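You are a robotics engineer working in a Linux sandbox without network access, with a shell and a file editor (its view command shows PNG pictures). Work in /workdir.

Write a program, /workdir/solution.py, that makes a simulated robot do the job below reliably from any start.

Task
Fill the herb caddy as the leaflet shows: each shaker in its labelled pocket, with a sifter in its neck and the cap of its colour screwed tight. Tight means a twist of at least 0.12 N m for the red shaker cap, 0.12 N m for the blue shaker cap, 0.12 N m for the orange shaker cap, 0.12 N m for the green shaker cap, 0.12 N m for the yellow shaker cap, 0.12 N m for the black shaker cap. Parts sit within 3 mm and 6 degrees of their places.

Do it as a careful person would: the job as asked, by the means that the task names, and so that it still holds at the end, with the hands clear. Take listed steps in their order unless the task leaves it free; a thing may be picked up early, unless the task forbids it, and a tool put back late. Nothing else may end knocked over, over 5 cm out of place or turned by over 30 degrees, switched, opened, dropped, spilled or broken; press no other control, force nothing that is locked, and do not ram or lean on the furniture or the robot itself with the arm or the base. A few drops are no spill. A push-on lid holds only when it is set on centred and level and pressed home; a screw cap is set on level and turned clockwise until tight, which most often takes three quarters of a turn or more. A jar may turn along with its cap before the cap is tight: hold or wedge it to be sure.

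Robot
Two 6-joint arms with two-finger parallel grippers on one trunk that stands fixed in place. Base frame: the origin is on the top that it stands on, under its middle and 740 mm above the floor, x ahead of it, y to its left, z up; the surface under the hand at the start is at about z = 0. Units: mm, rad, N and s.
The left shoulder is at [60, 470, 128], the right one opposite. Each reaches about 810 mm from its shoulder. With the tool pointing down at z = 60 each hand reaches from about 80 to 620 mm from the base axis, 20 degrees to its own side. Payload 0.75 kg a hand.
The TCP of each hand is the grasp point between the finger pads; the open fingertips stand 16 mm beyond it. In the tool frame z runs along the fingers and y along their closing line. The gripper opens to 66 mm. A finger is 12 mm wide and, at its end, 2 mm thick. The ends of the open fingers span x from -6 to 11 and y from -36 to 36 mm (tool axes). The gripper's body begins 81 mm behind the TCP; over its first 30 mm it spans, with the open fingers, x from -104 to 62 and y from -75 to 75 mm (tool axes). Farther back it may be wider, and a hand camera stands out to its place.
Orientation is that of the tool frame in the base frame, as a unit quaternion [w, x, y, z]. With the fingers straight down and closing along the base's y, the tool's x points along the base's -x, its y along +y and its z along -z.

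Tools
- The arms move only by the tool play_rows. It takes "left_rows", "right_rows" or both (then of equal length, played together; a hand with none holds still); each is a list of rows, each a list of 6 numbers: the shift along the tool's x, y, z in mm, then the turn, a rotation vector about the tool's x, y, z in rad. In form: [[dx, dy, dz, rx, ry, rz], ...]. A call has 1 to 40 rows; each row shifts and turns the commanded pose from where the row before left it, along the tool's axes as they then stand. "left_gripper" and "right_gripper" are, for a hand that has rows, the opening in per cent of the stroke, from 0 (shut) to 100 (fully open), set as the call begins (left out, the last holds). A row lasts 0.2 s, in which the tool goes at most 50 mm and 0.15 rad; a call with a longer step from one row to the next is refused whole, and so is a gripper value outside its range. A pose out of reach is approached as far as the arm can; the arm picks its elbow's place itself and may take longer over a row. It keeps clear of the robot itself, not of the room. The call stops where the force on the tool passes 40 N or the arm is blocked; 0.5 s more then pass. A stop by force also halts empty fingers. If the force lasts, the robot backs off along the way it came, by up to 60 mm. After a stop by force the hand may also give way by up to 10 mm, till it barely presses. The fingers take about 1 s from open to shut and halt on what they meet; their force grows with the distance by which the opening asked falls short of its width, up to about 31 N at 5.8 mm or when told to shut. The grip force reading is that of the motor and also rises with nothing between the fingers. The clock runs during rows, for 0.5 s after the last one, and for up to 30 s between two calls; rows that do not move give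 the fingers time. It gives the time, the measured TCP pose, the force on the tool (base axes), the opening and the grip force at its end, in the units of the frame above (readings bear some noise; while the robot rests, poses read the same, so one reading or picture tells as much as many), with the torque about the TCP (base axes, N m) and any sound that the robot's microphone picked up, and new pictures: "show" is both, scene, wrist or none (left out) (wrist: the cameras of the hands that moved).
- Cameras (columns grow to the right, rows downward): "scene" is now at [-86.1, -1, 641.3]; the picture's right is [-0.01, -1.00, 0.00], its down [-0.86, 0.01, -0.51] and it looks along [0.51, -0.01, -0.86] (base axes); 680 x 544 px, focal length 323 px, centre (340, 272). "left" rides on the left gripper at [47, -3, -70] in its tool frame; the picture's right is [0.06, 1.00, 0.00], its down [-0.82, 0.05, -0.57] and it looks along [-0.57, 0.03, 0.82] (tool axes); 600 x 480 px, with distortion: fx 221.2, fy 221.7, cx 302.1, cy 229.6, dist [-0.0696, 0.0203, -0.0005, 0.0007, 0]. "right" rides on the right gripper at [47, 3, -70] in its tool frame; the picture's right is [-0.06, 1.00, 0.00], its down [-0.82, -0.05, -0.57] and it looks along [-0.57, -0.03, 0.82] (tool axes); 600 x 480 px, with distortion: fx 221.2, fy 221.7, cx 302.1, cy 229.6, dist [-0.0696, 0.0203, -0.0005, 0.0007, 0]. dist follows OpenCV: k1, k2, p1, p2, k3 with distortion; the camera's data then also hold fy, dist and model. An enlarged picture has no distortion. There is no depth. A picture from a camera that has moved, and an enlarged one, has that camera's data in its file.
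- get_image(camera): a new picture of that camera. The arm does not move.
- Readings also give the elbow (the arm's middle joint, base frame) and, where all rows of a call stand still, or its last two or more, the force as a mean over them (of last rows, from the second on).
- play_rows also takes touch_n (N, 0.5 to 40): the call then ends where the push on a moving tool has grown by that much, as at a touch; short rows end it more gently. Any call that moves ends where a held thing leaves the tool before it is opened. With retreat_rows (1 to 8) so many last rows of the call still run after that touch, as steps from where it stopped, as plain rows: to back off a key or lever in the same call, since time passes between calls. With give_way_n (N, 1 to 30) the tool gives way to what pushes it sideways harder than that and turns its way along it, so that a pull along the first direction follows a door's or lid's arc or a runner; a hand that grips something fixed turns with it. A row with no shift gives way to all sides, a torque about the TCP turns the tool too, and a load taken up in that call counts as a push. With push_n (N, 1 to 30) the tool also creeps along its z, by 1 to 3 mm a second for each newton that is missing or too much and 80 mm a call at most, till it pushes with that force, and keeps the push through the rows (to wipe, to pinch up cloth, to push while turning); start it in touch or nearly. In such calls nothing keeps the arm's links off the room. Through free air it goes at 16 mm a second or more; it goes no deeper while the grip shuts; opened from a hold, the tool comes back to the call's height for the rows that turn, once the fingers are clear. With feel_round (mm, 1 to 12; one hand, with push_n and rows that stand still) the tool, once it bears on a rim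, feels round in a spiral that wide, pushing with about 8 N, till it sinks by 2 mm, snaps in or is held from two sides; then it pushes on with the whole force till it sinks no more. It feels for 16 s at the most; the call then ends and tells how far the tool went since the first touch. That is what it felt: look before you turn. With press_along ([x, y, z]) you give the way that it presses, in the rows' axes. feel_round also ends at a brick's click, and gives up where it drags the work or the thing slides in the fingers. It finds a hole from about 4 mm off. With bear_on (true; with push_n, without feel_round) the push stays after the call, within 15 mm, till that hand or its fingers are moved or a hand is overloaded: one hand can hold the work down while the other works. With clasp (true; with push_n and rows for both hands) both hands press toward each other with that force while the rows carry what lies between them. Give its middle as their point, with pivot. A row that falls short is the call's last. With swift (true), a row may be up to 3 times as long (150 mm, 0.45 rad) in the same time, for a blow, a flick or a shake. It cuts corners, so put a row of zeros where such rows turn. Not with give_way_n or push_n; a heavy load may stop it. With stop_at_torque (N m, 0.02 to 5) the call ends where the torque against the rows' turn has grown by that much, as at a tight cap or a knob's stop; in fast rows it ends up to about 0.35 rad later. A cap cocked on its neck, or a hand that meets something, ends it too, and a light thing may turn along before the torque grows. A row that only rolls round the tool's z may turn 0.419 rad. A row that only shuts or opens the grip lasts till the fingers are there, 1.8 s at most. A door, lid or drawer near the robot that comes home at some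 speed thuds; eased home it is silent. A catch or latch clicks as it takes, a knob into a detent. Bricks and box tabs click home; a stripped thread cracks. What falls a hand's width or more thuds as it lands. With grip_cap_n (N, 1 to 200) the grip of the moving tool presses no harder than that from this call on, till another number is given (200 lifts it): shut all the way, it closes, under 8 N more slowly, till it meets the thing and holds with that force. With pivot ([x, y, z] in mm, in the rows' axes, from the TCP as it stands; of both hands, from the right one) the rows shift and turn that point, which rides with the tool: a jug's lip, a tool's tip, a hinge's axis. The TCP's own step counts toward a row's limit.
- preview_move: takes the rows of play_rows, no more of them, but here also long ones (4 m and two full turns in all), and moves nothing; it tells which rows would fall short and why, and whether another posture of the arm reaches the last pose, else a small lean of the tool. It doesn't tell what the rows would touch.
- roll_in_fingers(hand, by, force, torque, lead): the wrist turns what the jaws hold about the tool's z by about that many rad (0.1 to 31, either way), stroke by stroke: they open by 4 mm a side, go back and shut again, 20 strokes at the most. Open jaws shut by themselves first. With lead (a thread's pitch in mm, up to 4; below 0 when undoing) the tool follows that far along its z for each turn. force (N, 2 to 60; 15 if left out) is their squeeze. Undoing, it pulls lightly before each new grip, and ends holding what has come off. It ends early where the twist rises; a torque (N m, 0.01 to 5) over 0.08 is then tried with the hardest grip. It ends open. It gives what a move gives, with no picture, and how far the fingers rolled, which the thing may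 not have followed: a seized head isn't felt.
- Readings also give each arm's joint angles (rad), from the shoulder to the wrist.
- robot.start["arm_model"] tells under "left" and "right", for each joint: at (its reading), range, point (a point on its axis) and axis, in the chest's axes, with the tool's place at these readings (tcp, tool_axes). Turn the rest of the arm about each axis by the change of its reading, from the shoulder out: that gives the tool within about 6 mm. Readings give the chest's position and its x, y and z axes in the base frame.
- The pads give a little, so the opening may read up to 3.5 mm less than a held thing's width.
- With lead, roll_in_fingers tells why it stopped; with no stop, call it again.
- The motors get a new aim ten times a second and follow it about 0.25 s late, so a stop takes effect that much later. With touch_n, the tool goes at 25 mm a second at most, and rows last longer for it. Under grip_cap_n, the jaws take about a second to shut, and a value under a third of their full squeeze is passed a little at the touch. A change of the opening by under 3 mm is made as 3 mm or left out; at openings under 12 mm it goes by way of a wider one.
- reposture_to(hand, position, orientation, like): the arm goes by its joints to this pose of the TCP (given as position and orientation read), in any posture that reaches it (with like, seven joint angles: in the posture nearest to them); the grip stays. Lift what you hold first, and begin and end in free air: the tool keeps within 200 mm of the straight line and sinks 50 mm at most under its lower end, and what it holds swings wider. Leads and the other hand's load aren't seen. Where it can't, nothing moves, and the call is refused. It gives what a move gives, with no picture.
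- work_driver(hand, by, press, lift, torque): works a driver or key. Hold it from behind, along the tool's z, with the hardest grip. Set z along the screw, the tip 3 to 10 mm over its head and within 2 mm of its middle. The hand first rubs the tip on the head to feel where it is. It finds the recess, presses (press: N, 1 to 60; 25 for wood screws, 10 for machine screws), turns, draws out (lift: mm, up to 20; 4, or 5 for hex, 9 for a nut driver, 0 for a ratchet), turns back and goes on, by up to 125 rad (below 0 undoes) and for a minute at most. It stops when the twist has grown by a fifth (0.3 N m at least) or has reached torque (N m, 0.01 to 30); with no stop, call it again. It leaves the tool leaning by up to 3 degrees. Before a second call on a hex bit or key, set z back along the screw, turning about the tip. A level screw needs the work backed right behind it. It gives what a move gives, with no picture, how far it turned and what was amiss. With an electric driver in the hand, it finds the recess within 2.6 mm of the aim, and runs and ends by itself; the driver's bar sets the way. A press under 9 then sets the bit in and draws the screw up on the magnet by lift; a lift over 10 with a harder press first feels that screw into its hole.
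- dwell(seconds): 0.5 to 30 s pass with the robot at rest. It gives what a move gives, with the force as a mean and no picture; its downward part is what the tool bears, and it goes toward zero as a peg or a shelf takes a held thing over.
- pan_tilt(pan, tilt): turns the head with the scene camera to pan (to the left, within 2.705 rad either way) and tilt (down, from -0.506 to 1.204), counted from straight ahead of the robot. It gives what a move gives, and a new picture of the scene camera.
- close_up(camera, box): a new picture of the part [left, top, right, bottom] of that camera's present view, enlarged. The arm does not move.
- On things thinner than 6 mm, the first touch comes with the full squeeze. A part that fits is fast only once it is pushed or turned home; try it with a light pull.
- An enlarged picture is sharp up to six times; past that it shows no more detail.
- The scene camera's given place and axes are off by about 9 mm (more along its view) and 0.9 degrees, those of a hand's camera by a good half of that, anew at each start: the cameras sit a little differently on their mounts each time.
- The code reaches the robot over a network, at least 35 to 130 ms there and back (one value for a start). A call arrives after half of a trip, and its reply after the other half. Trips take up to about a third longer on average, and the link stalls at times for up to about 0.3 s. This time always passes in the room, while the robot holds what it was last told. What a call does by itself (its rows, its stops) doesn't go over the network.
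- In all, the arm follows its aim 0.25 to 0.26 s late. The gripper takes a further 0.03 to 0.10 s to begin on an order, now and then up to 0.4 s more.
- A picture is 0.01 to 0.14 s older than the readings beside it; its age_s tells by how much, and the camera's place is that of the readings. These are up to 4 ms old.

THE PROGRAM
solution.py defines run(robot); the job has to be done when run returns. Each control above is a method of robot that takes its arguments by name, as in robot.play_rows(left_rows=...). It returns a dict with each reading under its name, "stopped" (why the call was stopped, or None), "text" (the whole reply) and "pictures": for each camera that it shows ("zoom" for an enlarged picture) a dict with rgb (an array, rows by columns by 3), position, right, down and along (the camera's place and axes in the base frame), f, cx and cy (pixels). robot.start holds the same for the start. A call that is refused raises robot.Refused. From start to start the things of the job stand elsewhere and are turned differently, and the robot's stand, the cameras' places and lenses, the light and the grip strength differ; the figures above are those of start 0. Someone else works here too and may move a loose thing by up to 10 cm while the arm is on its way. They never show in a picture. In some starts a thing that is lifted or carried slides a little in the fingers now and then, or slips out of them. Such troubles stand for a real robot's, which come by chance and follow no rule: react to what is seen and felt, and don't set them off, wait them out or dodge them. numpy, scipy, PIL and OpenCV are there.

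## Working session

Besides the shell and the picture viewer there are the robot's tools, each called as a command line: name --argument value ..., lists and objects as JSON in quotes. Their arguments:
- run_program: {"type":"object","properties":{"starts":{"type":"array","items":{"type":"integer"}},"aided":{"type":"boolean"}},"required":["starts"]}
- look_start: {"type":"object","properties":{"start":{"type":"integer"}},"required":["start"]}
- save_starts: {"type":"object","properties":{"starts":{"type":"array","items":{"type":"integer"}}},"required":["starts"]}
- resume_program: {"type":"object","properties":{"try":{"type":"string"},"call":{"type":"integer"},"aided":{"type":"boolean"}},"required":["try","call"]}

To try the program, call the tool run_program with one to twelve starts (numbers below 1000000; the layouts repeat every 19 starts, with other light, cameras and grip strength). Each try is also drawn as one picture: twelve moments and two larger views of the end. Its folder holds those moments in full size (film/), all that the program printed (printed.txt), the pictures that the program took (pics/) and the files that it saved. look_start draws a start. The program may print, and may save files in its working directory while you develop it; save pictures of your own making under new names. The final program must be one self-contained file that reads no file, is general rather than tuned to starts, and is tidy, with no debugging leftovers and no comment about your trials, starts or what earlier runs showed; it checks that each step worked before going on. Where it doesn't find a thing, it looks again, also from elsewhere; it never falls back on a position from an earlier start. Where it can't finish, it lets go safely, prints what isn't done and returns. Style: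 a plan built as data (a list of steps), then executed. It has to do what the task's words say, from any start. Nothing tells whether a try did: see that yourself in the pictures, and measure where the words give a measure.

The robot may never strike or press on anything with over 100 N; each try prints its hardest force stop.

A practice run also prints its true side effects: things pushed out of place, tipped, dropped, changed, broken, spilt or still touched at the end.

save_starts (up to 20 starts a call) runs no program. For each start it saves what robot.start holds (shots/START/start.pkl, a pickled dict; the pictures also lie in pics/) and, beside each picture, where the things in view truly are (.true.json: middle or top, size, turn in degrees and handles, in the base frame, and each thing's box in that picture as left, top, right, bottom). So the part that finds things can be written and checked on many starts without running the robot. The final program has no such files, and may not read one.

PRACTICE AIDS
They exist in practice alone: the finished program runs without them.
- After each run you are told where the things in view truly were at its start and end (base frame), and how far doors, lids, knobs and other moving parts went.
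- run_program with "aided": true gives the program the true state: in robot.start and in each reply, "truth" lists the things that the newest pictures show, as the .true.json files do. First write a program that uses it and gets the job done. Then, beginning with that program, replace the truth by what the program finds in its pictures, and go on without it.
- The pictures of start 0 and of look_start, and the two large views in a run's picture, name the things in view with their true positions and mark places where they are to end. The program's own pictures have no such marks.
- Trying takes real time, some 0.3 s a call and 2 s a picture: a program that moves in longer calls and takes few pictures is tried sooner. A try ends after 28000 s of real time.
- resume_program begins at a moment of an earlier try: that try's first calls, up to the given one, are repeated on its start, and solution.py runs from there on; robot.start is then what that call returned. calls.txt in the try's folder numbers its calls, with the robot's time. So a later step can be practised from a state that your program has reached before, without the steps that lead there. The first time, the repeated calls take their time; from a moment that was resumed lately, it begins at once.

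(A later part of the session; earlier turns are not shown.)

```bash
cd /workdir && sed -n 620,1200p solution.py
```

```text
LEANING = 0.45


def find(view, kind, colour, low, high, doubt, foot=2.0, guess=None):
    """Fits of the things of this kind that stand between two corners, the clearest first.

    A guess is tried as well, and gives the height and the tilt that the fits are drawn to.
    """
    reaches = (1.5, 1.2, 1, 0.8) if kind == "sifter" else (5, 4, 3, 2, 1.2, 0.8)
    roughs = [] if guess is not None and slant_of(guess) > LEANING else SPOTTERS[kind](view, colour, low, high, foot)
    if guess is not None:
        roughs = [guess] + [like(guess, rough, KINDS[kind].symmetry) for rough in roughs]
    fits = [fit_outline(view, kind, colour, rough, doubt, reaches) for rough in roughs]
    return sorted((fit for fit in fits if fit.seen >= LEAST_SEEN[kind] and fit.count >= 20), key=clarity, reverse=True)


def clarity(fit):
    return fit.seen * np.sqrt(fit.count)


def backing(fit):
    return fit.seen * fit.count


def likelihood(fit):
    """A fit's backing, raised if the thing stands or lies flat."""
    return backing(fit) * (1.2 if abs(wrapped(slant_of(fit.pose), np.pi / 2)) < 0.16 else 1)


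def like(guess, rough, symmetry):
    """The guess, moved to a rough place and turned to the nearest match of its heading."""
    twist = wrapped(yaw_of(rough) - yaw_of(guess), symmetry) if symmetry else 0.0
    return pose(guess[:3, :3] @ turn(twist * UP), at_height(rough[:3, 3], guess[2, 3]))


def find_near(view, kind, colour, guess, within, doubt):
    """The clearest fit of a thing that is thought to be within some mm of a pose, or None."""
    place = guess[:3, 3]
    fits = find(view, kind, colour, place[:2] - within, place[:2] + within, doubt, place[2], guess)
    return fits[0] if fits else None


# ------------------------------------------------------------------ things that have fallen over

# The slants, in degrees, at which a fallen thing is sought.
SLANTS = {"shaker": (15, 30, 50, 70, 90, 110), "sifter": (25, 55, 90, 125, 155, 180),
          "cap": (25, 55, 90, 125, 155, 180)}


def middle_of(kind, T):
    return carried(T, KINDS[kind].top / 2 * UP)


def bottom_of(kind, T):
    return carried(T, body_of(kind))[:, 2].min()


def resting(kind, rotation, place, floor):
    """The pose of a thing, so turned, with its middle over a place and its lowest point on a floor."""
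    T = pose(rotation)
    return pose(rotation, at_height(place - middle_of(kind, T), floor - bottom_of(kind, T)))


def agreement(view, kind, colour, T, shifts):
    """How well the picture shows a thing's outline at this pose, for each of some shifts."""
    scores = []
    for edge in KINDS[kind].outline(carried(inverse(T), view.camera[:3, 3]), colour):
        within, beyond = (view.pixels(carried(T, edge.points + side * edge.out) + shifts[:, None]) for side in (-2, 2))
        if len(edge.points):
            within, beyond, clear = view.sample(within), view.sample(beyond), view.sample(within, view.clear)
            jump = ramp(np.linalg.norm(within - beyond, axis=2), 10, 40)
            scores.append(clear * jump * meeting(edge.inner, edge.outer, within, beyond))
    return np.hstack(scores).mean(1)


def level_shifts(within, step):
    return at_height(grid(*[np.arange(-within, within + 0.1, step)] * 2).reshape(-1, 2), 0)


def likeliest(view, kind, colour, roughs, shifts, count):
    """The rough poses that agree best with the picture, each at its best shift."""
    scores = np.array([agreement(view, kind, colour, T, shifts) for T in roughs])
    return [shifted(roughs[k], shifts[scores[k].argmax()]) for k in np.argsort(-scores.max(1))[:count]]


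def tipped(kind, T, angles):
    """A thing's pose, tipped about its middle to eight sides by each of these angles."""
    return [T @ about(KINDS[kind].top / 2 * UP, turn(angle * side))
            for angle in angles for side in heading(np.arange(8) * np.pi / 4)]


def find_tipped(view, kind, colour, guess, within, doubt):
    """As find_near; but where that is not clear, it tries shifts of the guess, then also tips a disc to each side."""
    best = find_near(view, kind, colour, guess, within, doubt)
    shifts, groups = level_shifts(within, min(within / 6, 2)), [([guess], doubt)]
    if kind != "shaker":
        groups.append((tipped(kind, guess, [0.17, 0.34, 0.51]), (3, 3, 3, 0.1, 0.1, 0.15)))
    for roughs, leeway in groups:
        if best is None or best.seen < CLEARLY_SEEN[kind]:
            fit = max((fit_outline(view, kind, colour, rough, leeway, (2.5, 2, 1.5, 1.2, 1, 0.8))
                       for rough in likeliest(view, kind, colour, roughs, shifts, 8)), key=backing)
            if fit.seen >= CLEARLY_SEEN[kind] and backing(fit) > (20 if best is None else 1.1 * backing(best)):
                best = fit
    return best


def find_held(view, kind, colour, guess, tool, trust):
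    """The fit of a thing that is centred between the pads, or None.

    It counts as having slid or swung there only if that fits `trust` times as well as the guess.
    """
    best = fit_outline(view, kind, colour, guess, (2, 1, 2, 0.015, 0.01, 0.1), (3, 2.5, 2, 1.5, 1.2, 1, 0.8), tool)
    swung = [about(tool[:3, 3], turn(pitch * tool[:3, 1])) @ guess for pitch in np.arange(-0.64, 0.65, 0.08)]
    slides = grid(np.arange(-10, 11, 2), np.arange(-10, 21, 2)).reshape(-1, 2) @ tool[:3, [0, 2]].T
    other = max((fit_outline(view, kind, colour, rough, (3, 1, 3, 0.015, 0.05, 0.1), (2, 1.5, 1.2, 1, 0.8), tool)
                 for rough in likeliest(view, kind, colour, swung, slides, 8)), key=backing)
    best = other if backing(other) > trust * backing(best) else best
    return best if best.seen >= LEAST_SEEN[kind] and best.count >= 20 else None


def right_way_round(view, T):
    """A lying shaker's pose, or that pose turned end for end: its herbs reach on from the band to its foot."""
    front = heading(bearing(carried(inverse(T), view.camera[:3, 3])))

    def colours(offsets):
        spots = grid(np.arange(-12, 13, 2), np.mean(BAND) + np.asarray(offsets)).reshape(-1, 2)
        points = carried(T, 16 * front + spots[:, :1] * np.cross(UP, front) + spots[:, 1:] * UP)
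        return np.log(view.sample(view.pixels(points)) + 10)

    def herb_share(side):
        change = colours(side * np.arange(26, 34)) - np.median(colours([-18, -16, 16, 18]), 0)
        return np.mean(ramp(-np.linalg.norm(3 * change - 2 * change.mean(1, keepdims=True), axis=1), -0.4, -0.1))

    return T if herb_share(-1) > herb_share(1) else T @ about(np.mean(BAND) * UP, turn([np.pi, 0, 0]))


def right_way_up(view, T):
    """A cap's pose, or that pose turned over: from above, its hollow is darker than the rim round it."""
    over = about(CAP_TOP / 2 * UP, turn([np.pi, 0, 0]))
    upright = T if T[2, 2] > 0 else T @ over
    rim, inside = (view.sample(view.pixels(carried(upright, circle(radius, CAP_TOP)[0]))).mean(-1) + 8
                   for radius in (CAP_BORE + 0.7, CAP_BORE - 2.5))
    return upright @ over if np.median(rim / inside) > 1.2 else upright


def is_filled(view, kind, colour, T):
    """Whether a cap, or each rim of a shaker's band, shows its colour: a label of the caddy fills less."""
    if kind == "cap":
        patches = [np.vstack([circle(radius, z, 12)[0] for radius in (9, 18) for z in (3, CAP_TOP - 3)])]
    else:
        eye = carried(inverse(T), view.camera[:3, 3])
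        rims = [rounded_square(SHAKER_HALF, SHAKER_CORNER, z) for z in (BAND[0] + 3, BAND[1] - 3)]
        patches = [points[facing(points, out, eye) > 0.2] for points, out in rims]
    patches = [carried(T, patch) for patch in patches]
    return all(view.share(colour, patch).sum() >= 0.4 * view.shows(patch).sum() for patch in patches)


def find_fallen(view, kind, colour, low, high, doubt, foot=2.0, guess=None):
    """Fits of things of this kind that lie or lean between two corners, or near a guess; the likeliest first."""
    places = at_height(grid(np.arange(low[0], high[0], 3), np.arange(low[1], high[1], 3)), foot + KINDS[kind].top / 2)
    blots = cv2.blur(view.share(colour or "white", places), (9, 9))
    if kind == "sifter":
        grey = np.log(view.sample(view.pixels(places)).mean(-1) + 10)
        blots *= ramp(cv2.blur(np.abs(cv2.Laplacian(grey, -1)), (7, 7)), 0.0, 0.4)
    groups = [] if guess is None else [[guess], tipped(kind, guess, [0.17])]
    for place in places.reshape(-1, 3)[peaks(blots, places, 0.3, 25, 8)]:
        for slant in np.radians(SLANTS[kind]):
            yaws = np.radians(np.arange(0, 360 if np.sin(slant) > 0.1 else 60, 15))
            spins = np.arange(4 if kind == "shaker" and slant < 1 else 1) * np.pi / 8
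            groups.append([resting(kind, turn(yaw * UP) @ turn([0, slant, 0]) @ turn(spin * UP), place, foot)
                           for yaw in yaws for spin in spins])

    def fits_of(roughs, shifts):
        for rough in likeliest(view, kind, colour, roughs, shifts, 3):
            T = fit_outline(view, kind, colour, rough, doubt, (3, 2.5, 2)).pose
            T = right_way_round(view, T) if kind == "shaker" and slant_of(T) > 0.9 else T
            yield fit_outline(view, kind, colour, T, doubt, (2, 1.5, 1.2, 0.8))

    fits = [fit for roughs in groups for fit in fits_of(roughs, level_shifts(15, 2.5))]
    for best in sorted(fits, key=backing)[-2:]:
        fits += [fit for rough in tipped(kind, best.pose, [0.17]) for fit in fits_of([rough], level_shifts(3, 1.5))]
    fits = [fit for fit in fits if fit.seen >= 0.58 and fit.count >= 40]
    return sorted((fit for fit in fits if kind == "sifter" or is_filled(view, kind, colour, fit.pose)),
                  key=likelihood, reverse=True)


# ------------------------------------------------------------------ the arms

JOINTS = [0, 1, 3, 4, 5, 6]
DEAD_BAND = np.array([2.5, 12.5, 6.0, 3.0, 3.0, 2.5]) / 1000
USUAL_LAG = np.array([0.0, 2.0, -7.0, 0.0, 0.0, 0.0]) / 1000
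LAG_PER_MM = np.array([0.0, -0.046, 0.0, 0.0, 0.0, 0.0]) / 1000
SCATTER = np.array([1.5, 3.0, 4.0, 2.0, 3.0, 2.5]) / 1000
STRAIGHT_ELBOW, WRIST_TO_TCP, FULL_REACH, FULL_ROLL = 0.3, 200.0, 590.0, 2.8
STROKE, TIP = 66.0, 16.0
# The noise of a read place over that of a read joint, in mm per rad.
FINENESS = 250.0
# Under this opening the fingers hold a shaker by its neck, and it hangs so much lower than it was taken.
NECK_OPENING, NECK_DROP = 37.8, 19.5
# An upward force that is more than the joints' friction.
BEARING = 15.0
STILL = [0.0] * 6
SIGHT = np.array([-0.25, 0.0, 0.97])
# What an arm's readings may be off by: joint offsets, sag of shoulder and elbow with reach,
# a shift of the arm's foot, and a nudge of the camera on its mount.
ERROR_SIZES = np.array([0.03] * 6 + [0.015] * 2 + [12, 12, 6] + [4] * 3 + [0.008] * 3)


def fingers(opening):
    """Convex pieces that cover both fingers as the hand's camera sees them, in the tool's frame."""
    pieces = ([(8.5, 0, 16), (8.5, 2.5, 16), (-2, 0, 16), (9, 23, -18), (-42, 14, -52)],
              [(9, 23, -18), (9, 110, -22), (-42, 14, -52), (-29, 13, -67), (9, 110, -67)])
    return [(np.array(piece) + [0, opening / 2, 0]) * [1, side, 1] for piece in pieces for side in (-1, 1)]


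def hand(opening):
    """Points on the outside of the fingers and of the gripper's body, in the tool's frame."""
    profile = ((-3, 9, 2.5, 16), (-7, 9, 7, 8), (-12, 9, 12, 0), (-25, 9, 23, -18), (-30, 9, 45, -24))
    half = [(x, opening / 2 + y, z) for back, front, y, z in profile for x in (back, front)]
    half += [(62, 15, -60), (25, 75, -81), (-25, 75, -81), (-70, 30, -81), (-104, 25, -81), (-104, 0, -81)]
    half += [(x, 25, z) for x in (-60, 60) for z in (-125, -170)]
    return np.vstack([np.array(half) * [1, side, 1] for side in (-1, 1)])


def read_pose(reply, side):
    w, x, y, z = reply[side + "_orientation"]
    return pose(Rotation.from_quat([x, y, z, w]).as_matrix(), reply[side + "_position"])


class Chain:
    """An arm's kinematics, both as the motors read them and as they truly are."""

    def __init__(self, start, side):
        model = {key: np.array(value) for key, value in start["arm_model"][side].items()}
        chest = pose(np.array(start["chest axes"], float).T, start["chest position"])
        self.zero, self.limits = model["at"][JOINTS], model["range"][JOINTS]
        self.limits[2, 0] = STRAIGHT_ELBOW
        self.points = carried(chest, model["point"][JOINTS])
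        self.axes = model["axis"][JOINTS] @ chest[:3, :3].T
        self.axes /= np.linalg.norm(self.axes, axis=1, keepdims=True)
        self.home = chest @ pose(turn(turn_of(model["tool_axes"].T)), model["tcp"])
        self.shoulder = self.points[1]
        self.clockwise = np.sign(self.axes[5] @ self.home[:3, 2])
        self.mount = inverse(read_pose(start, side)) @ camera_pose(start["pictures"][side])
        self.errors = np.zeros(len(ERROR_SIZES))

    def forward(self, joints):
        """The tool's pose as it would be read, and its Jacobian."""
        T, points, axes = np.eye(4), [], []
        for rotation, point, axis in zip(turn(self.axes * (joints - self.zero)[:, None]), self.points, self.axes):
            points.append(carried(T, point))
            axes.append(T[:3, :3] @ axis)
            T = T @ pose(rotation, point - rotation @ point)
        T = T @ self.home
        return T, np.hstack([np.cross(axes, T[:3, 3] - points), axes]).T

    def backward(self, target, joints):
        """The joints, nearest to the given ones, at which this pose would be read."""
        for _ in range(40):
            T, jacobian = self.forward(joints)
            step = np.linalg.lstsq(jacobian, way_between(T, target), rcond=None)[0]
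            joints = np.clip(joints + step * min(1, 0.3 / (np.abs(step).max() + 1e-12)), *self.limits.T)
            if np.abs(step).max() < 1e-5:
                break
        return joints

    def offsets(self, place):
        reach = apart(place, self.shoulder) / 450 - 1
        return self.errors[:6] + reach * np.r_[0, self.errors[6:8], 0, 0, 0]

    def true_pose(self, joints):
        place = self.forward(joints + self.errors[:6])[0][:3, 3] + self.errors[8:11]
        return shifted(self.forward(joints + self.offsets(place))[0], self.errors[8:11])

    def joints_for(self, target, near):
        offsets = self.offsets(target[:3, 3])
        return self.backward(shifted(target, -self.errors[8:11]), near + offsets) - offsets

    def camera(self):
        """The hand camera's pose in the tool's frame."""
        return self.mount @ nudge(self.errors[11:])

    def fit_errors(self, sightings, caddy):
        """Fits the errors to sightings of the caddy: (joints, its pose for the camera, firmness).

        Returns the worst miss that is left, in standard deviations.
        """
        slack = np.diag([0.25] * 3 + [0.0012] * 3) ** 2
        weights = [np.linalg.cholesky(np.linalg.inv(np.linalg.inv(firmness) + slack)).T for *_, firmness in sightings]

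        def misses(scaled):
            self.errors = scaled * ERROR_SIZES
            view = self.camera()
            return np.concatenate([scaled] + [weight @ nudge_of(inverse(caddy) @ self.true_pose(joints) @ view @ seen)
                                              for weight, (joints, seen, _) in zip(weights, sightings)])

        best = least_squares(misses, self.errors / ERROR_SIZES, ftol=1e-4)
        return float(np.abs(misses(best.x)).max())

    def looking_at(self, point, distance, roll, lean=(0, 0)):
        """A tool pose within reach from which the camera sees this point clear of the fingers."""
        azimuth = bearing(np.asarray(point) - self.shoulder)
        for outward in np.arange(lean[0], 0.9, 0.01):
            rotation = turn(azimuth * UP) @ turn([lean[1], -outward, 0]) @ turn(roll * UP) @ DOWN
            target = pose(rotation, point - rotation @ (self.mount[:3, 3] + distance * SIGHT))
            if self.stretch(target) <= FULL_REACH - 15:
                return target
        raise Trouble("that place cannot be looked at")

    def radius(self, places):
        return apart(places, self.shoulder + self.errors[8:11])

    def stretch(self, target):
        """How far the wrist is from the shoulder when the tool has this pose."""
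        wrist = target[:3, 3] - WRIST_TO_TCP * target[:3, 2]
        return float(np.linalg.norm(wrist - self.shoulder - self.errors[8:11]))

    def within_reach(self, target, point=(0, 0, 0)):
        """The pose itself, or leant outward about a point of the tool as little as it takes to reach it."""
        axis = np.cross(heading(bearing(target[:3, 3] - self.shoulder)), UP)
        for lean in np.arange(0, 0.7, 0.005):
            leant = about(carried(target, point), turn(lean * axis)) @ target
            if self.stretch(leant) <= FULL_REACH:
                return leant
        raise Trouble("that place is out of reach")

    def polar(self, T):
        """A pose as azimuth, radius, height, two tilts and roll: good numbers to interpolate."""
        azimuth = bearing(T[:3, 3] - self.shoulder)
        local = turn(-azimuth * UP) @ T[:3, :3]
        axis = np.cross(-UP, local[:, 2])
        tilt = axis * tilt_of(T) / max(np.linalg.norm(axis), 1e-9)
        return np.array([azimuth, apart(T[:3, 3], self.shoulder), T[2, 3], *tilt[:2], yaw_of(turn(-tilt) @ local)])

    def from_polar(self, numbers):
        azimuth, radius, z, *tilt, roll = numbers
        return pose(turn(azimuth * UP) @ turn([*tilt, 0]) @ turn(roll * UP) @ DOWN,
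                    at_height(self.shoulder + radius * heading(azimuth), z))

    def roll_for(self, place, yaw):
        return wrapped(yaw - bearing(np.asarray(place) - self.shoulder))


class Arm:
    """Moves one hand to true poses, making up for the dead band of each joint."""

    def __init__(self, robot, side):
        self.robot, self.side = robot, side
        self.mirror = np.array([1, 1 if side == "left" else -1, 1])
        self.chain = Chain(robot.start, side)
        self.take(robot.start)
        self.aim = self.joints.copy()
        self.lag = USUAL_LAG.copy()
        self.lost = True
        self.held = None
        self.last_place = None
        self.gains = np.ones(3)
        self.lens = View(robot.start["pictures"][side], np.eye(4), self.gains)

    def take(self, reply):
        """Keeps a reply's readings; the TCP's place, which is read more finely, refines the joints."""
        joints = np.array(reply[self.side + "_joint angles"])[JOINTS]
        T, jacobian = self.chain.forward(joints)
        slope, miss = jacobian[:3], reply[self.side + "_position"] - T[:3, 3]
        self.joints = joints + slope.T @ np.linalg.solve(slope @ slope.T + FINENESS ** 2 * np.eye(3), miss)
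        self.opening = reply[self.side + "_opening"]
        self.twist = -float(self.tool[:3, 2] @ reply[self.side + "_moment"])
        self.reply = reply
        return reply

    @property
    def tool(self):
        return self.chain.true_pose(self.joints)

    @property
    def wrist(self):
        """How far the wrist is rolled clockwise."""
        return self.chain.clockwise * self.joints[5]

    @property
    def bears(self):
        """Whether the hand is felt to press down on something."""
        return bool(self.reply["stopped"]) or self.reply[self.side + "_wrist_force"][2] > BEARING

    @property
    def load(self):
        """Points that span the held thing, in the tool's frame."""
        return carried(self.held.pose, body_of(self.held.kind))

    def look(self, points=None):
        """A picture of the hand's camera with the fingers masked; given points, a close-up of them."""
        if points is None:
            picture = self.robot.get_image(camera=self.side)["pictures"][self.side]
            gains = balance_of(picture["rgb"])
            self.gains = self.gains if gains is None else gains
        else:
            self.lens.camera = self.tool @ self.chain.camera()
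            picture = self.robot.close_up(camera=self.side, box=self.lens.box_round(points))["pictures"]["zoom"]
        view = View(picture, self.tool @ self.chain.camera(), self.gains)
        return view.without(carried(self.tool, piece) for piece in fingers(self.opening))

    def rows(self, rows, opening=None, **options):
        """Plays rows with this hand."""
        options[self.side + "_rows"] = [[float(value) for value in row] for row in rows]
        if opening is not None:
            options[self.side + "_gripper"] = float(np.clip(100 * opening / STROKE, 0, 100))
        return self.mind_load(self.robot.play_rows(**options))

    def mind_load(self, reply):
        """Takes a reply, and feels whether the held thing has slid down or is lost."""
        before = self.opening
        self.take(reply)
        if self.held and self.opening < KINDS[self.held.kind].width - 12:
            self.held = None
            self.last_place = self.tool[:3, 3]
            self.let_feel(reply)
            raise Trouble("the part has slipped from the fingers")
        if self.held and self.held.kind == "shaker" and self.opening < NECK_OPENING <= before:
            self.held = self.held._replace(pose=self.held.pose @ pose(None, -NECK_DROP * UP))
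            self.let_feel(reply)
            raise Trouble("the shaker has slid down in the fingers")
        return reply

    def grip(self, opening):
        self.rows([STILL], opening)

    def relax(self):
        """Stops pressing on whatever the tool touches."""
        if self.lost:
            self.regain_aim()
        else:
            self.command([self.aim_for(self.joints)])

    def aim_for(self, joints):
        """The commanded joints under which the arm rests at these."""
        return joints + self.lag + LAG_PER_MM * self.chain.radius(self.chain.forward(joints)[0][:3, 3])

    def roll(self, angle, step, pitch=0.0, **options):
        """Rolls the tool clockwise, by at most `step` a row, following a thread of this pitch."""
        count, ahead = max(int(np.ceil(abs(angle) / step)), 1), pitch * angle / (2 * np.pi)
        aim = self.aim + np.r_[np.zeros(5), self.chain.clockwise * angle]
        self.aim = self.chain.backward(self.chain.forward(aim)[0] @ pose(None, ahead * UP), aim)
        if self.rows([[0, 0, ahead / count, 0, 0, angle / count]] * count + [STILL], **options)["stopped"]:
            self.let_feel(self.reply)

    def let_feel(self, reply):
        """Takes the reply of a call in which the robot chose its own aim."""
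        self.take(reply)
        self.aim, self.lost = self.aim_for(self.joints), True
        return reply

    def regain_aim(self):
        """Sets the commanded pose anew, since it drifts over many rows and the robot changes it at a stop."""
        aim = self.aim_for(self.joints)
        T = self.chain.forward(aim)[0]
        x, y, z, w = Rotation.from_matrix(T[:3, :3]).as_quat()
        self.lost = False
        with suppress(self.robot.Refused):
            self.mind_load(self.robot.reposture_to(hand=self.side, position=T[:3, 3].tolist(),
                                                   orientation=[w, x, y, z], like=np.insert(aim, 2, 0).tolist()))
            self.aim = aim

    def command(self, aims, opening=None):
        """Leads the commanded joints through these aims; False if the robot stopped on the way."""
        rows = []
        for aim in aims:
            count = 1
            while True:
                poses = [self.chain.forward(joints)[0] for joints in np.linspace(self.aim, aim, count + 1)]
                steps = np.array([nudge_of(inverse(a) @ b) for a, b in zip(poses, poses[1:])])
                if (np.linalg.norm(steps.reshape(-1, 2, 3), axis=2) < [49, 0.148]).all():
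                    break
                count += 1
            rows.extend(steps)
            self.aim = aim
        rows.append(STILL)
        for first in range(0, len(rows), 40):
            if self.rows(rows[first:first + 40], opening)["stopped"]:
                break
        if self.reply["stopped"] or np.abs(self.aim - self.joints).max() > 0.25:
            self.let_feel(self.reply)
            return False
        return True

    def follow(self, path, opening=None, free=True):
        """Goes through joint values, each joint led by its lag and, while it moves, by its dead band."""
        if self.lost:
            self.regain_aim()
        aims, last, way = [], self.joints, np.zeros(6)
        for joints in path:
            moves = np.abs(joints - last) > 0.0008
            way = np.where(moves, np.sign(joints - last), way)
            last = np.where(moves, joints, last)
            aims.append(self.aim_for(last) + way * DEAD_BAND)
        done = self.command(aims, opening)
        if done and free:
            self.lag += np.clip(0.25 * (last - self.joints), -0.005, 0.005)
            self.lag = np.clip(self.lag, USUAL_LAG - 0.014, USUAL_LAG + 0.014)
        return done

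    def path_through(self, targets, speed):
        """Joint values, one a row, for an eased move round the shoulder through these poses."""
        chain = self.chain
        keys = np.array([chain.polar(T) for T in [self.tool, *targets]])
        change = np.abs(np.diff(keys, axis=0))
        length = np.maximum(np.linalg.norm(change[:, :3] * [keys[:, 1].max(), 1, 1], axis=1) / speed,
                            (change[:, 0] + np.linalg.norm(change[:, 3:], axis=1)) / 0.14)
        path, joints = [], self.joints
        for first, last, rows in zip(keys, keys[1:], length):
            count = int(np.ceil(1.3 * rows + 1e-6))
            shares = np.arange(1, count + 1) / count
            for share in shares - 0.045 * np.sin(2 * np.pi * shares):
                joints = chain.joints_for(chain.within_reach(chain.from_polar(first + share * (last - first))), joints)
                path.append(joints)
        return path

    def move(self, *targets, speed=45.0, opening=None, free=True):
        """Goes through these poses, at `speed` mm a row at most."""
        if not self.follow(self.path_through(targets, speed), opening, free) and free:
            raise Trouble(f"the {self.side} arm was stopped: {self.reply['stopped']}")

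    def travel(self, target, height, opening=None):
        """Goes to a pose by way of a safe height."""
        here = self.tool
        over = [raised(T, height) for T in (here, target) if T[2, 3] < height - 3]
        near = apart(here[:3, 3], target[:3, 3]) < 12 and abs(wrapped(yaw_of(here) - yaw_of(target))) < 0.3
        if not near:
            self.regain_aim()
        self.move(*([] if near else over), target, opening=opening)

    def hinged(self, joints, rise):
        """These joints, with the shoulder alone turned so that the tool rises by some mm."""
        return joints + np.eye(6)[1] * rise / self.chain.forward(joints)[1][2, 1]

    def over(self, target, rise):
        """The pose from which a dip of this depth leads to the target."""
        return self.chain.true_pose(self.hinged(self.chain.joints_for(target, self.joints), rise))

    def dip(self, depth):
        """Lowers the tool by the shoulder alone: with the other joints at rest it keeps its line best."""
        self.follow([self.hinged(self.joints, -depth * share) for share in (0.5, 1)], free=False)

    def drag(self, shift):
        """Slides what the hand grips over the table, in short steps since it may stick and then give way."""
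        goal = self.tool[:3, 3] + shift
        self.relax()
        for _ in range(40):
            left = at_height(goal - self.tool[:3, 3], 0)
            distance = np.linalg.norm(left)
            aim = shifted(self.chain.forward(self.aim)[0], 0.6 * left / max(distance / 8, 1))
            if distance < 2.5 or not self.command([self.chain.backward(aim, self.aim)]):
                return

    def settle(self, target, point=(0, 0, 0), level=0.8, upright=1.5, tries=8):
        """Small moves of few joints, till a point of the tool is at its place in the target pose or is held up."""
        weights = 1 / np.array([level, level, upright, 0.02, 0.02, 0.025])
        target = self.chain.within_reach(target, point)
        for done in range(tries):
            tool = self.tool
            miss = weights * way_between(tool @ pose(None, point), target @ pose(None, point))
            worst = max(np.hypot(*miss[:2]), np.hypot(*miss[3:5]), *np.abs(miss[[2, 5]]))
            if worst < 1 + 0.1 * done or self.bears and miss[2] < 0:
                return
            jacobian = self.chain.forward(self.joints)[1]
            jacobian[:3] += np.cross(jacobian[3:].T, tool[:3, :3] @ np.asarray(point, float)).T
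            self.follow([self.joints + surest_step(jacobian * weights[:, None], miss)])


def surest_step(jacobian, miss):
    """The joint step that mends a miss best, given that each joint that moves stops a little off."""
    best, least = None, np.inf
    for count in range(1, 64):
        used = np.array([count >> i & 1 for i in range(6)], bool)
        step = np.zeros(6)
        step[used] = np.linalg.lstsq(jacobian[:, used], miss, rcond=None)[0]
        cost = np.sum((jacobian @ step - miss) ** 2) + np.sum((jacobian * used * SCATTER) ** 2)
        if cost < least:
            best, least = step, cost
    return best
```

```bash
cd /workdir && sed -n 1200,1700p solution.py
```

```text
# ------------------------------------------------------------------ what stands where

Thing = namedtuple("Thing", "kind colour pose")
Post = namedtuple("Post", "place radius top")

ZONES = [((60, -250), (560, 250)), ((60, 90), (560, 530)), ((60, -530), (560, -90))]
PARKING, SAFE_HEIGHT, TRAY_RIM = np.array([300.0, 400.0, 220.0]), 132.0, 16.0
# The room that is kept beside a carried thing, and under it, since it may slide in the fingers.
SIDE_ROOM, ROOM_BELOW = 12.0, 18.0
MAST, MAST_RADIUS = (0, 0), 35.0
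# The views that calibrate an arm: distance, roll, lean outward and sideways.
CALIBRATION_VIEWS = [(190, 0, (0, 0)), (230, -0.9, (0, 0.25)), (200, -1.8, (0, 0)), (240, -2.6, (0.2, -0.2)),
                     (180, -0.3, (-0.2, -0.25)), (240, 0.8, (0.35, 0)), (190, 1.6, (0, 0.15)), (230, 2.6, (0, 0))]
# Where the left hand looks for what the head does not find; the right one does so on its own side.
LOOKOUTS = [(200, 90), (400, 90), (450, 280), (250, 280), (400, 460), (20, 190)]
SEARCH_ROLLS = (0.0, 2.0, -2.0)
# How far a pose may be from what is expected: a shift and a turn.
UNCALIBRATED = (30, 30, 15, 0.1, 0.1, 0.2)
FROM_AFAR = (8, 8, 2.5, 0.006, 0.006, 0.2)
STANDING = (8, 8, 2.5, 0.004, 0.004, 0.2)
LYING = (8, 8, 3.0, 0.05, 0.05, 0.2)
NEAR_BY = (3, 3, 0.7, 0.002, 0.002, 0.02)
IN_POCKET = (0.8, 0.8, 0.4, 0.004, 0.004, 0.04)
FALLEN = (8, 8, 8, 0.25, 0.25, 0.25)
FALLEN_AFAR = (4, 4, 4, 0.1, 0.1, 0.1)


def bodies_of(things):
    return [carried(thing.pose, body_of(thing.kind)) for thing in things]


def place_of(thing):
    return middle_of(thing.kind, thing.pose)


def doubt_of(thing):
    """How far a loose thing may be from where it was last seen."""
    if slant_of(thing.pose) > LEANING:
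        return FALLEN
    return STANDING if slant_of(thing.pose) < 0.04 else LYING


def pitch_of(seat):
    """How far a held thing's top is turned from the wrist towards the hand's camera."""
    return float(np.arctan2(seat[0, 2], -seat[2, 2]))


def askew(held):
    return abs(pitch_of(held.pose)) > 0.15


def fingers_on(arm, kind):
    """Whether the shut fingers stand as far apart as such a thing is wide."""
    return abs(arm.opening + 1.5 - KINDS[kind].width) < 4


def on_table(T):
    return standing(at_height(T[:3, 3], 0), yaw_of(T))


def sits(thing, place):
    """Whether a thing, as it is seen, stands level at this place and not above it."""
    return (apart(thing.pose[:3, 3], place[:3, 3]) < (6 if thing.kind == "cap" else 4.5)
            and thing.pose[2, 3] < place[2, 3] + 3.5 and slant_of(thing.pose) < 0.14)


class Bench:
    """The arms, and what is known of the things on the table."""

    def __init__(self, robot):
        self.robot = robot
        self.arms = [Arm(robot, side) for side in ("right", "left")]
        self.levelling = None
        self.overview = None
        self.caddy = None
        self.caddy_home = None
        self.loose = []
        self.seated = {}
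        self.hints = []
        self.mistaken = []
        self.bumps = []
        self.balked = []
        self.calibration_views = deque(CALIBRATION_VIEWS)
        self.search_rolls = deque(SEARCH_ROLLS)

    def nearer_arm(self, place):
        return min(self.arms, key=lambda arm: arm.chain.radius(place))

    # -- looking from the head

    def park(self, arm):
        place = PARKING * arm.mirror
        if np.linalg.norm(arm.tool[:3, 3] - place) > 25:
            arm.travel(pointing_down(place, bearing(place - arm.chain.shoulder)), 180)

    def use(self, arm):
        """Gets the other arm out of this one's way."""
        for other in self.arms:
            if other is not arm:
                self.park(other)
        return arm

    def scene(self, zone=None):
        """A picture of the scene camera, or a close-up of a zone of the table."""
        if zone is None:
            picture = self.robot.get_image(camera="scene")["pictures"]["scene"]
        else:
            box = self.overview.box_round(at_height(grid(*zip(*zone)), 20))
            picture = self.robot.close_up(camera="scene", box=box)["pictures"]["zoom"]
        gains = balance_of(picture["rgb"])
        levelling = np.eye(4) if self.levelling is None else self.levelling
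        return View(picture, levelling @ camera_pose(picture), np.ones(3) if gains is None else gains)

    def survey(self):
        """Finds the caddy and all loose things anew, with both arms out of the way."""
        for arm in sorted(self.arms, key=lambda arm: abs(arm.tool[1, 3])):
            self.park(arm)
        self.overview = self.scene()
        views = [self.scene(ZONES[0])]
        if not self.seated:
            self.sight_caddy(views[0])
        views += [self.scene(zone) for zone in ZONES[1:]]
        self.loose, self.hints = [], self.loose
        self.gather([(view, *zone, 2.0) for view, zone in zip(views, ZONES)], FROM_AFAR, FALLEN_AFAR)

    def missing(self):
        """The parts that are neither known on the table, nor in a hand, nor in their places."""
        held = [arm.held for arm in self.arms if arm.held]
        known = [thing[:2] for thing in self.loose + self.things_in_caddy() + held]
        parts = [(kind, colour) for kind in ("shaker", "cap") for colour in POCKETS if (kind, colour) not in known]
        return parts + [("sifter", None)] * (sum(kind == "sifter" for kind, _ in known) < len(POCKETS))

    def gather(self, sights, upright, fallen):
        """Notes the missing parts that plainly stand in some views, each given with two corners and a floor.

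        What else is like a missing part, in the rest of the views, is kept as a hint.
        """
        def fits(finder, part, doubt, known):
            found = []
            for view, low, high, floor in sights:
                hidden = [body for body in bodies_of(known) if floor < 50 or body[:, 2].max() > floor + 15]
                found += finder(view.without(hidden), *part, low, high, doubt, floor)
            return sorted(found, key=backing, reverse=True)

        standing_fits = {part: fits(find, part, upright, self.things_in_caddy()) for part in self.missing()}
        for part, found in standing_fits.items():
            for fit in found:
                if fit.seen > 0.7 and self.is_new(Thing(*part, fit.pose)):
                    self.note(Thing(*part, fit.pose))
        for part in self.missing():
            found = standing_fits[part] + fits(find_fallen, part, fallen, self.things_in_caddy() + self.loose)
            hints = []
            for fit in sorted(found, key=likelihood, reverse=True):
                if len(hints) < 3 and self.is_new(Thing(*part, fit.pose), self.mistaken + hints):
                    hints.append(Thing(*part, fit.pose))
            self.hints += sorted(hints, key=lambda hint: slant_of(hint.pose) > LEANING)

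    def is_new(self, thing, tried=()):
        """Whether a thing is a missing part, at a place where one can lie and none is known or has been tried."""
        taken = self.loose + [other for other in self.things_in_caddy() if other.kind == thing.kind]
        taken += [other for other in tried if other[:2] == thing[:2]]
        return (thing[:2] in self.missing() and self.can_lie(thing)
                and all(np.linalg.norm(place_of(thing) - place_of(other)) > 22 for other in taken))

    def can_lie(self, thing):
        """Whether a thing at this pose would rest on the table or the caddy, clear of the robot."""
        place, bottom = place_of(thing), bottom_of(thing.kind, thing.pose)
        lowest = POCKET_FLOOR if self.caddy_gap(place) < 0 else 0
        highest = POCKET_FLOOR + SCREWED_DOWN + CAP_TOP if self.caddy_gap(place) < 10 else TRAY_RIM
        return (lowest - 6 < bottom < highest + 6
                and all(apart(place, post.place) > post.radius for post in self.own_posts()))

    def note(self, thing):
        """Keeps a found part: as seated if it has fallen into its place, or else as loose."""
        kind = thing.kind
        below = {"sifter": "shaker", "cap": "sifter"}.get(kind)
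        for colour in POCKETS if kind == "sifter" else [thing.colour]:
            if (below is None or (below, colour) in self.seated) and sits(thing, self.seat_for(kind, colour)):
                self.seat(kind, colour, yaw_of(thing.pose))
                return
        self.loose.append(thing)

    def seat(self, kind, colour, yaw):
        self.seated[kind, colour] = inverse(self.caddy) @ standing(self.seat_for(kind, colour)[:3, 3], yaw)

    def forget(self, thing):
        self.loose = [other for other in self.loose if other is not thing]

    def sight_caddy(self, view):
        """Finds the empty caddy; the first time, its level top sets the scene camera straight."""
        first = self.levelling is None
        fits = find(view, "caddy", None, *ZONES[0], (30, 30, 12, 0.02, 0.02, 0.2) if first else STANDING, 0.0)
        if not fits:
            raise Trouble("the caddy is not to be seen")
        seen = fits[0].pose
        if first:
            eye = view.camera[:3, 3]
            rotation = turn(yaw_of(seen) * UP) @ seen[:3, :3].T
            levelling = pose(rotation, eye - rotation @ eye)
            self.levelling = shifted(levelling, -(levelling @ seen)[2, 3] * UP)
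            seen = self.levelling @ seen
            self.caddy_home = seen[:3, 3]
            for each in (view, self.overview):
                each.camera = self.levelling @ each.camera
        self.caddy = on_table(seen)

    # -- looking from the hand

    def calibrate(self, side):
        """Learns the errors of an arm's readings from the caddy's labels, seen from several sides."""
        arm = self.use(next(arm for arm in self.arms if arm.side == side))
        chain, sightings, missed = arm.chain, [], 0
        for view in list(self.calibration_views):
            arm.travel(chain.looking_at(self.caddy[:3, 3] + CADDY_TOP * UP, *view), SAFE_HEIGHT)
            view, errors = arm.look(), chain.errors
            fit = find_near(view, "caddy", None, self.caddy, 50, UNCALIBRATED)
            sighting = fit and (arm.joints, inverse(view.camera) @ fit.pose, fit.firmness)
            if fit and chain.fit_errors([*sightings, sighting], self.caddy) < 6:
                sightings.append(sighting)
            else:
                chain.errors, missed = errors, missed + 1
            if missed > 2:
                chain.errors = np.zeros_like(errors)
                self.calibration_views.rotate(-2)
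                raise Trouble(f"the {arm.side} hand does not see the caddy where it was")

    def towards(self, arm, view, place, things=None):
        """The view, masked where a held thing, or a thing nearer than this place, is in the way."""
        eye = view.camera[:3, 3]
        if things is None:
            things = [thing for thing in self.loose + self.things_in_caddy()
                      if 25 < apart(place_of(thing), place) and apart(place_of(thing), eye) < apart(place, eye)]
        held = [arm.held._replace(pose=arm.tool @ arm.held.pose)] if arm.held else []
        return view.without(bodies_of(things + held))

    def examine(self, arm, thing):
        """A thing as the hand's camera finds it near its known place, however it lies, or None; and the view."""
        kind, colour, T = thing
        place = place_of(thing)
        view = self.towards(arm, arm.look(place + 55 * heading(np.arange(8) * np.pi / 4)), place)
        stood, floor = slant_of(T) < 0.04, bottom_of(kind, T) if self.caddy_gap(place) < 0 else 2.0
        fit = find_tipped(view, kind, colour, T if stood else standing(at_height(place, floor)), 20, STANDING)
        stands = fit and slant_of(fit.pose) < 0.04 and fit.seen >= CLEARLY_SEEN[kind]
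        if kind == "cap" or not (stood and stands):
            guess = None if stood else T
            others = find_fallen(view, kind, colour, place[:2] - 30, place[:2] + 30, FALLEN, floor, guess)
            others = [other for other in others if self.can_lie(thing._replace(pose=other.pose))
                      and (kind != "sifter" or other.seen >= 0.8) and (not stands or slant_of(other.pose) > 1)]
            if others and (fit is None or backing(others[0]) > 1.1 * backing(fit)):
                fit = others[0]
        if fit and kind == "cap" and tilt_of(fit.pose) < LEANING:
            fit = fit._replace(pose=right_way_up(view, fit.pose))
        return fit and thing._replace(pose=fit.pose), view

    def sight(self, arm, thing, within, doubt):
        """A thing as a close-up of the hand's camera shows it within some mm of its known pose, or None."""
        view = arm.look(carried(thing.pose, (1 + within / 20) * body_of(thing.kind) * [1, 1, 0.8]))
        fit = find_tipped(self.towards(arm, view, place_of(thing)), *thing, within, doubt)
        return fit and thing._replace(pose=fit.pose)

    def fit_caddy(self, arm, view, guess, doubt):
        """The caddy's pose as the hand sees it between the things in it, or None."""
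        view = self.towards(arm, view, guess[:3, 3], self.loose + self.things_in_caddy(guess))
        fit = fit_outline(view, "caddy", None, guess, doubt, (6, 4, 3, 2, 1.2, 0.8))
        return fit.pose if fit.seen >= LEAST_SEEN["caddy"] and fit.count >= 30 else None

    def check_caddy(self, arm):
        """Corrects the caddy's pose to what this hand sees; if it has gone, seeks it from higher up."""
        seen = self.fit_caddy(arm, arm.look(), on_table(self.caddy), NEAR_BY)
        if seen is None:
            self.seek_caddy(arm)
            raise Trouble("the caddy was not where it had been")
        self.caddy = seen

    def seek_caddy(self, arm):
        place = self.caddy[:3, 3]
        for roll in (0, 1.5, -1.5):
            arm.travel(arm.chain.looking_at(place, 310, roll), 180)
            view = arm.look()
            for rough in spot_caddy(view, None, place[:2] - 120, place[:2] + 120, 0.0):
                seen = self.fit_caddy(arm, view, rough, STANDING)
                if seen is not None:
                    self.caddy = seen
                    return

    def check_held(self, arm, doubted=False):
        """Measures how the held thing sits in the fingers; False if it is felt there but not made out."""
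        kind, colour, seat = arm.held
        view = arm.look(carried(arm.tool @ seat, 1.25 * body_of(kind)))
        fit = find_held(view, kind, colour, arm.tool @ seat, arm.tool, 1.1 if doubted or askew(arm.held) else 1.4)
        if fit is not None:
            arm.held = Thing(kind, colour, inverse(arm.tool) @ fit.pose)
        return fit is not None

    # -- room

    def things_in_caddy(self, caddy=None):
        caddy = self.caddy if caddy is None else caddy
        return [Thing(kind, colour, caddy @ seat) for (kind, colour), seat in self.seated.items()]

    def pocket(self, colour):
        return self.caddy @ standing((*POCKETS[colour], POCKET_FLOOR))

    def seat_for(self, kind, colour):
        if kind == "shaker":
            return self.pocket(colour)
        return standing(carried(self.caddy @ self.seated["shaker", colour], NECK * UP))

    def caddy_gap(self, points):
        """How far points are from the caddy, seen from above; below zero within it."""
        beyond = np.abs(carried(inverse(self.caddy), points)[..., :2]) - CADDY_HALF
        return np.linalg.norm(np.maximum(beyond, 0), axis=-1) + np.minimum(beyond.max(-1), 0)

    def own_posts(self):
        """Upright cylinders round the robot's mast and the feet of its arms."""
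        feet = [Post(arm.chain.shoulder, *size) for arm in self.arms for size in ((80, 180), (112, 22))]
        return [Post(MAST, MAST_RADIUS, 700), Post(MAST, 50, 20), *feet]

    def posts(self):
        """Upright cylinders round all that stands on the table."""
        posts = self.own_posts() + self.bumps
        things = self.loose + self.things_in_caddy()
        for thing, body in zip(things, bodies_of(things)):
            posts.append(Post(place_of(thing), apart(body, place_of(thing)).max(), body[:, 2].max()))
        return posts

    def clearance(self, points, but):
        """The least gap between these points and all things except the ones at one place."""
        gaps = [np.maximum(self.caddy_gap(points), points[:, 2] - CADDY_TOP)]
        gaps += [np.maximum(apart(points, post.place) - post.radius, points[:, 2] - post.top)
                 for post in self.posts() if but is None or apart(post.place, but) > 15]
        return float(np.min(gaps))

    def headroom(self, arm, places):
        """How high the TCP has to be at each place for the hand and its load to pass over all there."""
        rings = [(np.hypot(*arm.load[:, :2].T).max(), arm.load[:, 2].max())]
        rings += [(np.hypot(x, y), z) for x, y, z in hand(arm.opening) if y >= 0]
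        anywhere = max([TRAY_RIM] + [KINDS[kind].top + 4 for kind, _ in self.missing()])
        tops = [(self.caddy_gap(places), CADDY_TOP), (np.zeros(len(places)), anywhere)]
        tops += [(apart(places, post.place) - post.radius, post.top) for post in self.posts()]
        return ROOM_BELOW + np.max([np.where(gap < radius + SIDE_ROOM, top + depth, 0)
                                    for gap, top in tops for radius, depth in rings], 0)

    def bare(self, points):
        """Whether the last survey showed bare table at each of these points."""
        return self.overview.share("table", points) > 0.4

    def open_table(self, points):
        """How far each point is from the nearest spot that is not bare table, such as a tray's rim."""
        corner, cell = np.array([-120, -600]), 4
        spots = at_height(grid(np.arange(corner[0], 600, cell), np.arange(corner[1], 600, cell)), 0)
        bare = cv2.medianBlur((self.bare(spots) & self.bare(spots + TRAY_RIM * UP)).astype(np.uint8), 3)
        gaps = cell * cv2.distanceTransform(np.pad(bare, 1), cv2.DIST_L2, 5)[1:-1, 1:-1]
        i, j = np.moveaxis(np.clip(np.round((points[..., :2] - corner) / cell), 0, np.array(bare.shape) - 1), -1, 0)
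        return gaps[i.astype(int), j.astype(int)]


# ------------------------------------------------------------------ handling

# How an upright thing is taken: the TCP's height over its foot, its axis along the tool's x, and the
# open gap.  A fallen one is pinched at the height of its waist, which then lies this deep in the tool.
Grasp = namedtuple("Grasp", "height ahead opening waist depth")
GRASPS = {"shaker": Grasp(58.0, 3.0, 60.0, 48.0, 6.0), "sifter": Grasp(23.5, 3.0, 47.0, 10.0, 12.0),
          "cap": Grasp(21.0, 0.0, 56.0, 12.0, 8.0)}
# How near to its shoulder's axis, and how far from it, an upright hand can pick.
FOOT_ROOM, PICKING_REACH = 150.0, 566.0
# How far the tool leans about its closing line to turn a thing: camera down, and camera up.
SWING = (-0.87, 0.70)


def leaning(yaw, lean):
    """The axes of a tool whose wrist is leant from the vertical towards its heading."""
    return turn(yaw * UP) @ turn([0, lean, 0]) @ DOWN


def can_pick(arm, place):
    """Whether a place is within an arm's reach, and not past the mast."""
    passing = apart(np.linspace(arm.chain.shoulder, place), MAST).min()
    return arm.chain.radius(place) < PICKING_REACH and passing > min(MAST_RADIUS + 50, apart(place, MAST) - 5)


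def pinch_of(thing, yaw, lean=0.0):
    """The tool pose that takes a fallen thing, with the fingertips just clear of what it lies on."""
    grasp, axes = GRASPS[thing.kind], leaning(yaw, lean)
    tool = pose(axes, carried(thing.pose, grasp.waist * UP) - axes @ [3, 0, grasp.depth])
    tips = carried(tool, [(x, 0, TIP) for x in (-4, 10)])
    return shifted(tool, max(bottom_of(thing.kind, thing.pose) + 1.5 - tips[:, 2].min(), 0) * UP)


def grasp_of(arm, thing, yaw):
    """The tool pose, of this heading, that takes a thing; the wrist leans away from the arm's foot and the mast."""
    place, grasp, own = place_of(thing), GRASPS[thing.kind], yaw - yaw_of(thing.pose)
    lean = 0.3 * ramp(FOOT_ROOM + 22 - arm.chain.radius(place), 0, 45) * np.cos(arm.chain.roll_for(place, yaw))
    lean += 0.42 * ramp(MAST_RADIUS + 77 - apart(place, MAST), 0, 40) * np.cos(yaw - bearing(place))
    if slant_of(thing.pose) > LEANING:
        return pinch_of(thing, yaw, lean)
    upright = thing.pose @ pointing_down(grasp.ahead * heading(own) + grasp.height * UP, own)
    return upright @ about(np.array([grasp.ahead, 0, TIP - 4]), turn([0, lean, 0]))


def yaws_for(kind, T):
    """The headings from which a thing of this kind and pose can be held."""
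    if slant_of(T) > LEANING and tilt_of(T) > 0.2:
        return bearing(T[:3, 2]) + np.array([0, np.pi])
    return yaw_of(T) + np.arange(0, 2 * np.pi - 0.01, np.pi / 2 if kind == "shaker" else np.pi / 12)


def squared(kind, seat):
    """How a thing sits in the tool once the pads have centred it and turned it to lie flat between them."""
    axes = turn([0, -pitch_of(seat), 0]) @ DOWN
    twist = yaw_of(pose(axes.T) @ seat)
    twist -= wrapped(twist, np.pi / 2) if kind == "shaker" else 0
    waist = GRASPS[kind].waist * UP
    return pose(axes @ turn(twist * UP), carried(seat, waist) * [1, 0, 1] - axes @ waist)


def unevenness(view, thing, yaw):
    """How strong the edges are where the fingertips would come down: a tray's rim shows so."""
    across, along = heading(yaw + np.pi / 2), heading(yaw)
    spots = grid([*range(-32, -21, 2), *range(22, 33, 2)], range(-12, 9, 2))
    middle = at_height(place_of(thing), bottom_of(thing.kind, thing.pose) + 9)
    points = middle + spots[..., :1] * across + spots[..., 1:] * along
    grey = np.log(view.sample(view.pixels(points)).mean(-1) + 10)
    change = [np.abs(np.diff(part, axis=axis))[np.delete(seen, 0, axis) & np.delete(seen, -1, axis)]
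              for part, seen in zip(np.split(grey, 2), np.split(view.shows(points), 2)) for axis in (0, 1)]
    return float(np.mean(np.append(ramp(np.concatenate(change), 0.06, 0.2), 0.1)))


class Hands(Bench):
    """Takes things up and puts them down."""

    def merit(self, arm, tool, opening, place):
        """How good a tool pose is to work in: clear of things and of the arm's own foot, and easy on the wrist."""
        roll = abs(arm.chain.roll_for(place, yaw_of(tool)))
        points = carried(tool, hand(opening))
        ahead = max(points[:, 0].max() - 500, 0)
        cramped = max(FOOT_ROOM + 35 * min(roll, 1) - arm.chain.radius(place), 0)
        cramped += max(MAST_RADIUS + 10 - apart(points, MAST).min(), 0)
        balked = sum(apart(tool[:3, 3], other[:3, 3]) < 15 and abs(wrapped(yaw_of(tool) - yaw_of(other))) < 0.4
                     for other in self.balked)
        return (min(self.clearance(points, place), 12) - roll - 100 * (roll > FULL_ROLL)
                - 3 * cramped - 0.1 * ahead - 70 * balked)

    def best_yaw(self, arm, thing, view=None):
        def merit(yaw):
            rough = unevenness(view, thing, yaw) if view and thing.kind != "shaker" else 0
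            return self.merit(arm, grasp_of(arm, thing, yaw), GRASPS[thing.kind].opening, place_of(thing)) - 60 * rough

        return max(yaws_for(thing.kind, thing.pose), key=merit)

    def shut_on(self, arm, thing, tool):
        """Shuts the fingers on a thing at this tool pose; gives the thing as it then sits in the tool."""
        self.balked.append(tool)
        arm.move(tool, speed=12)
        if arm.tool[2, 3] < tool[2, 3] + 7:
            arm.settle(tool, level=1.5, upright=0.8 if thing.kind == "sifter" else 1.5)
        if arm.tool[2, 3] > tool[2, 3] + (1 if arm.bears else 7):
            raise Trouble(f"something is in the way to the {thing.kind}")
        seat = squared(thing.kind, inverse(arm.tool) @ thing.pose)
        arm.grip(0)
        if not fingers_on(arm, thing.kind):
            raise Trouble(f"the fingers did not close on the {thing.kind}")
        self.balked.pop()
        return thing._replace(pose=seat)

    def close_on(self, arm, thing, yaw):
        """Takes a last close look at a thing from just above it, goes down and shuts the fingers."""
        tool = grasp_of(arm, thing, yaw)
        top = carried(inverse(tool) @ thing.pose, body_of(thing.kind))[:, 2].min()
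        self.balked.append(tool)
        arm.travel(tool @ pose(None, (top - TIP - 8) * UP), SAFE_HEIGHT, GRASPS[thing.kind].opening)
        thing = self.sight(arm, thing, 8, doubt_of(thing))
        if thing is None:
            raise Trouble("the part has gone from under the hand")
        self.balked.pop()
        if thing.kind == "shaker" or slant_of(thing.pose) > LEANING:
            yaw = min(yaws_for(thing.kind, thing.pose), key=lambda other: abs(wrapped(other - yaw)))
        tool = grasp_of(arm, thing, yaw)
        miss = carried(inverse(tool), arm.tool[:3, 3])
        if np.hypot(*miss[:2]) > 2.5:
            arm.settle(tool @ pose(None, miss[2] * UP), level=1.5, upright=2.5, tries=3)
        return self.shut_on(arm, thing, tool)

    def approach(self, arm, thing):
        """Takes the open hand to where it would come down on a thing from."""
        tool = grasp_of(arm, thing, self.best_yaw(self.use(arm), thing))
        back = max(SAFE_HEIGHT - tool[2, 3], 60) / -tool[2, 2]
        arm.travel(tool @ pose(None, -back * UP), SAFE_HEIGHT, GRASPS[thing.kind].opening)

    def pick(self, arm, thing):
        self.approach(arm, thing)
        self.forget(thing)
        arm.last_place = place_of(thing)
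        thing, view = self.examine(arm, thing)
        if thing is None:
            raise Trouble("the part is not where it was")
        yaw = self.best_yaw(arm, thing, view)
        if thing.kind != "shaker" and tilt_of(thing.pose) > 0.9 and self.wedged(arm, thing, yaw):
            self.work_free(arm, thing)
            raise Trouble(f"the {thing.kind} had to be taken out of a gap first")
```

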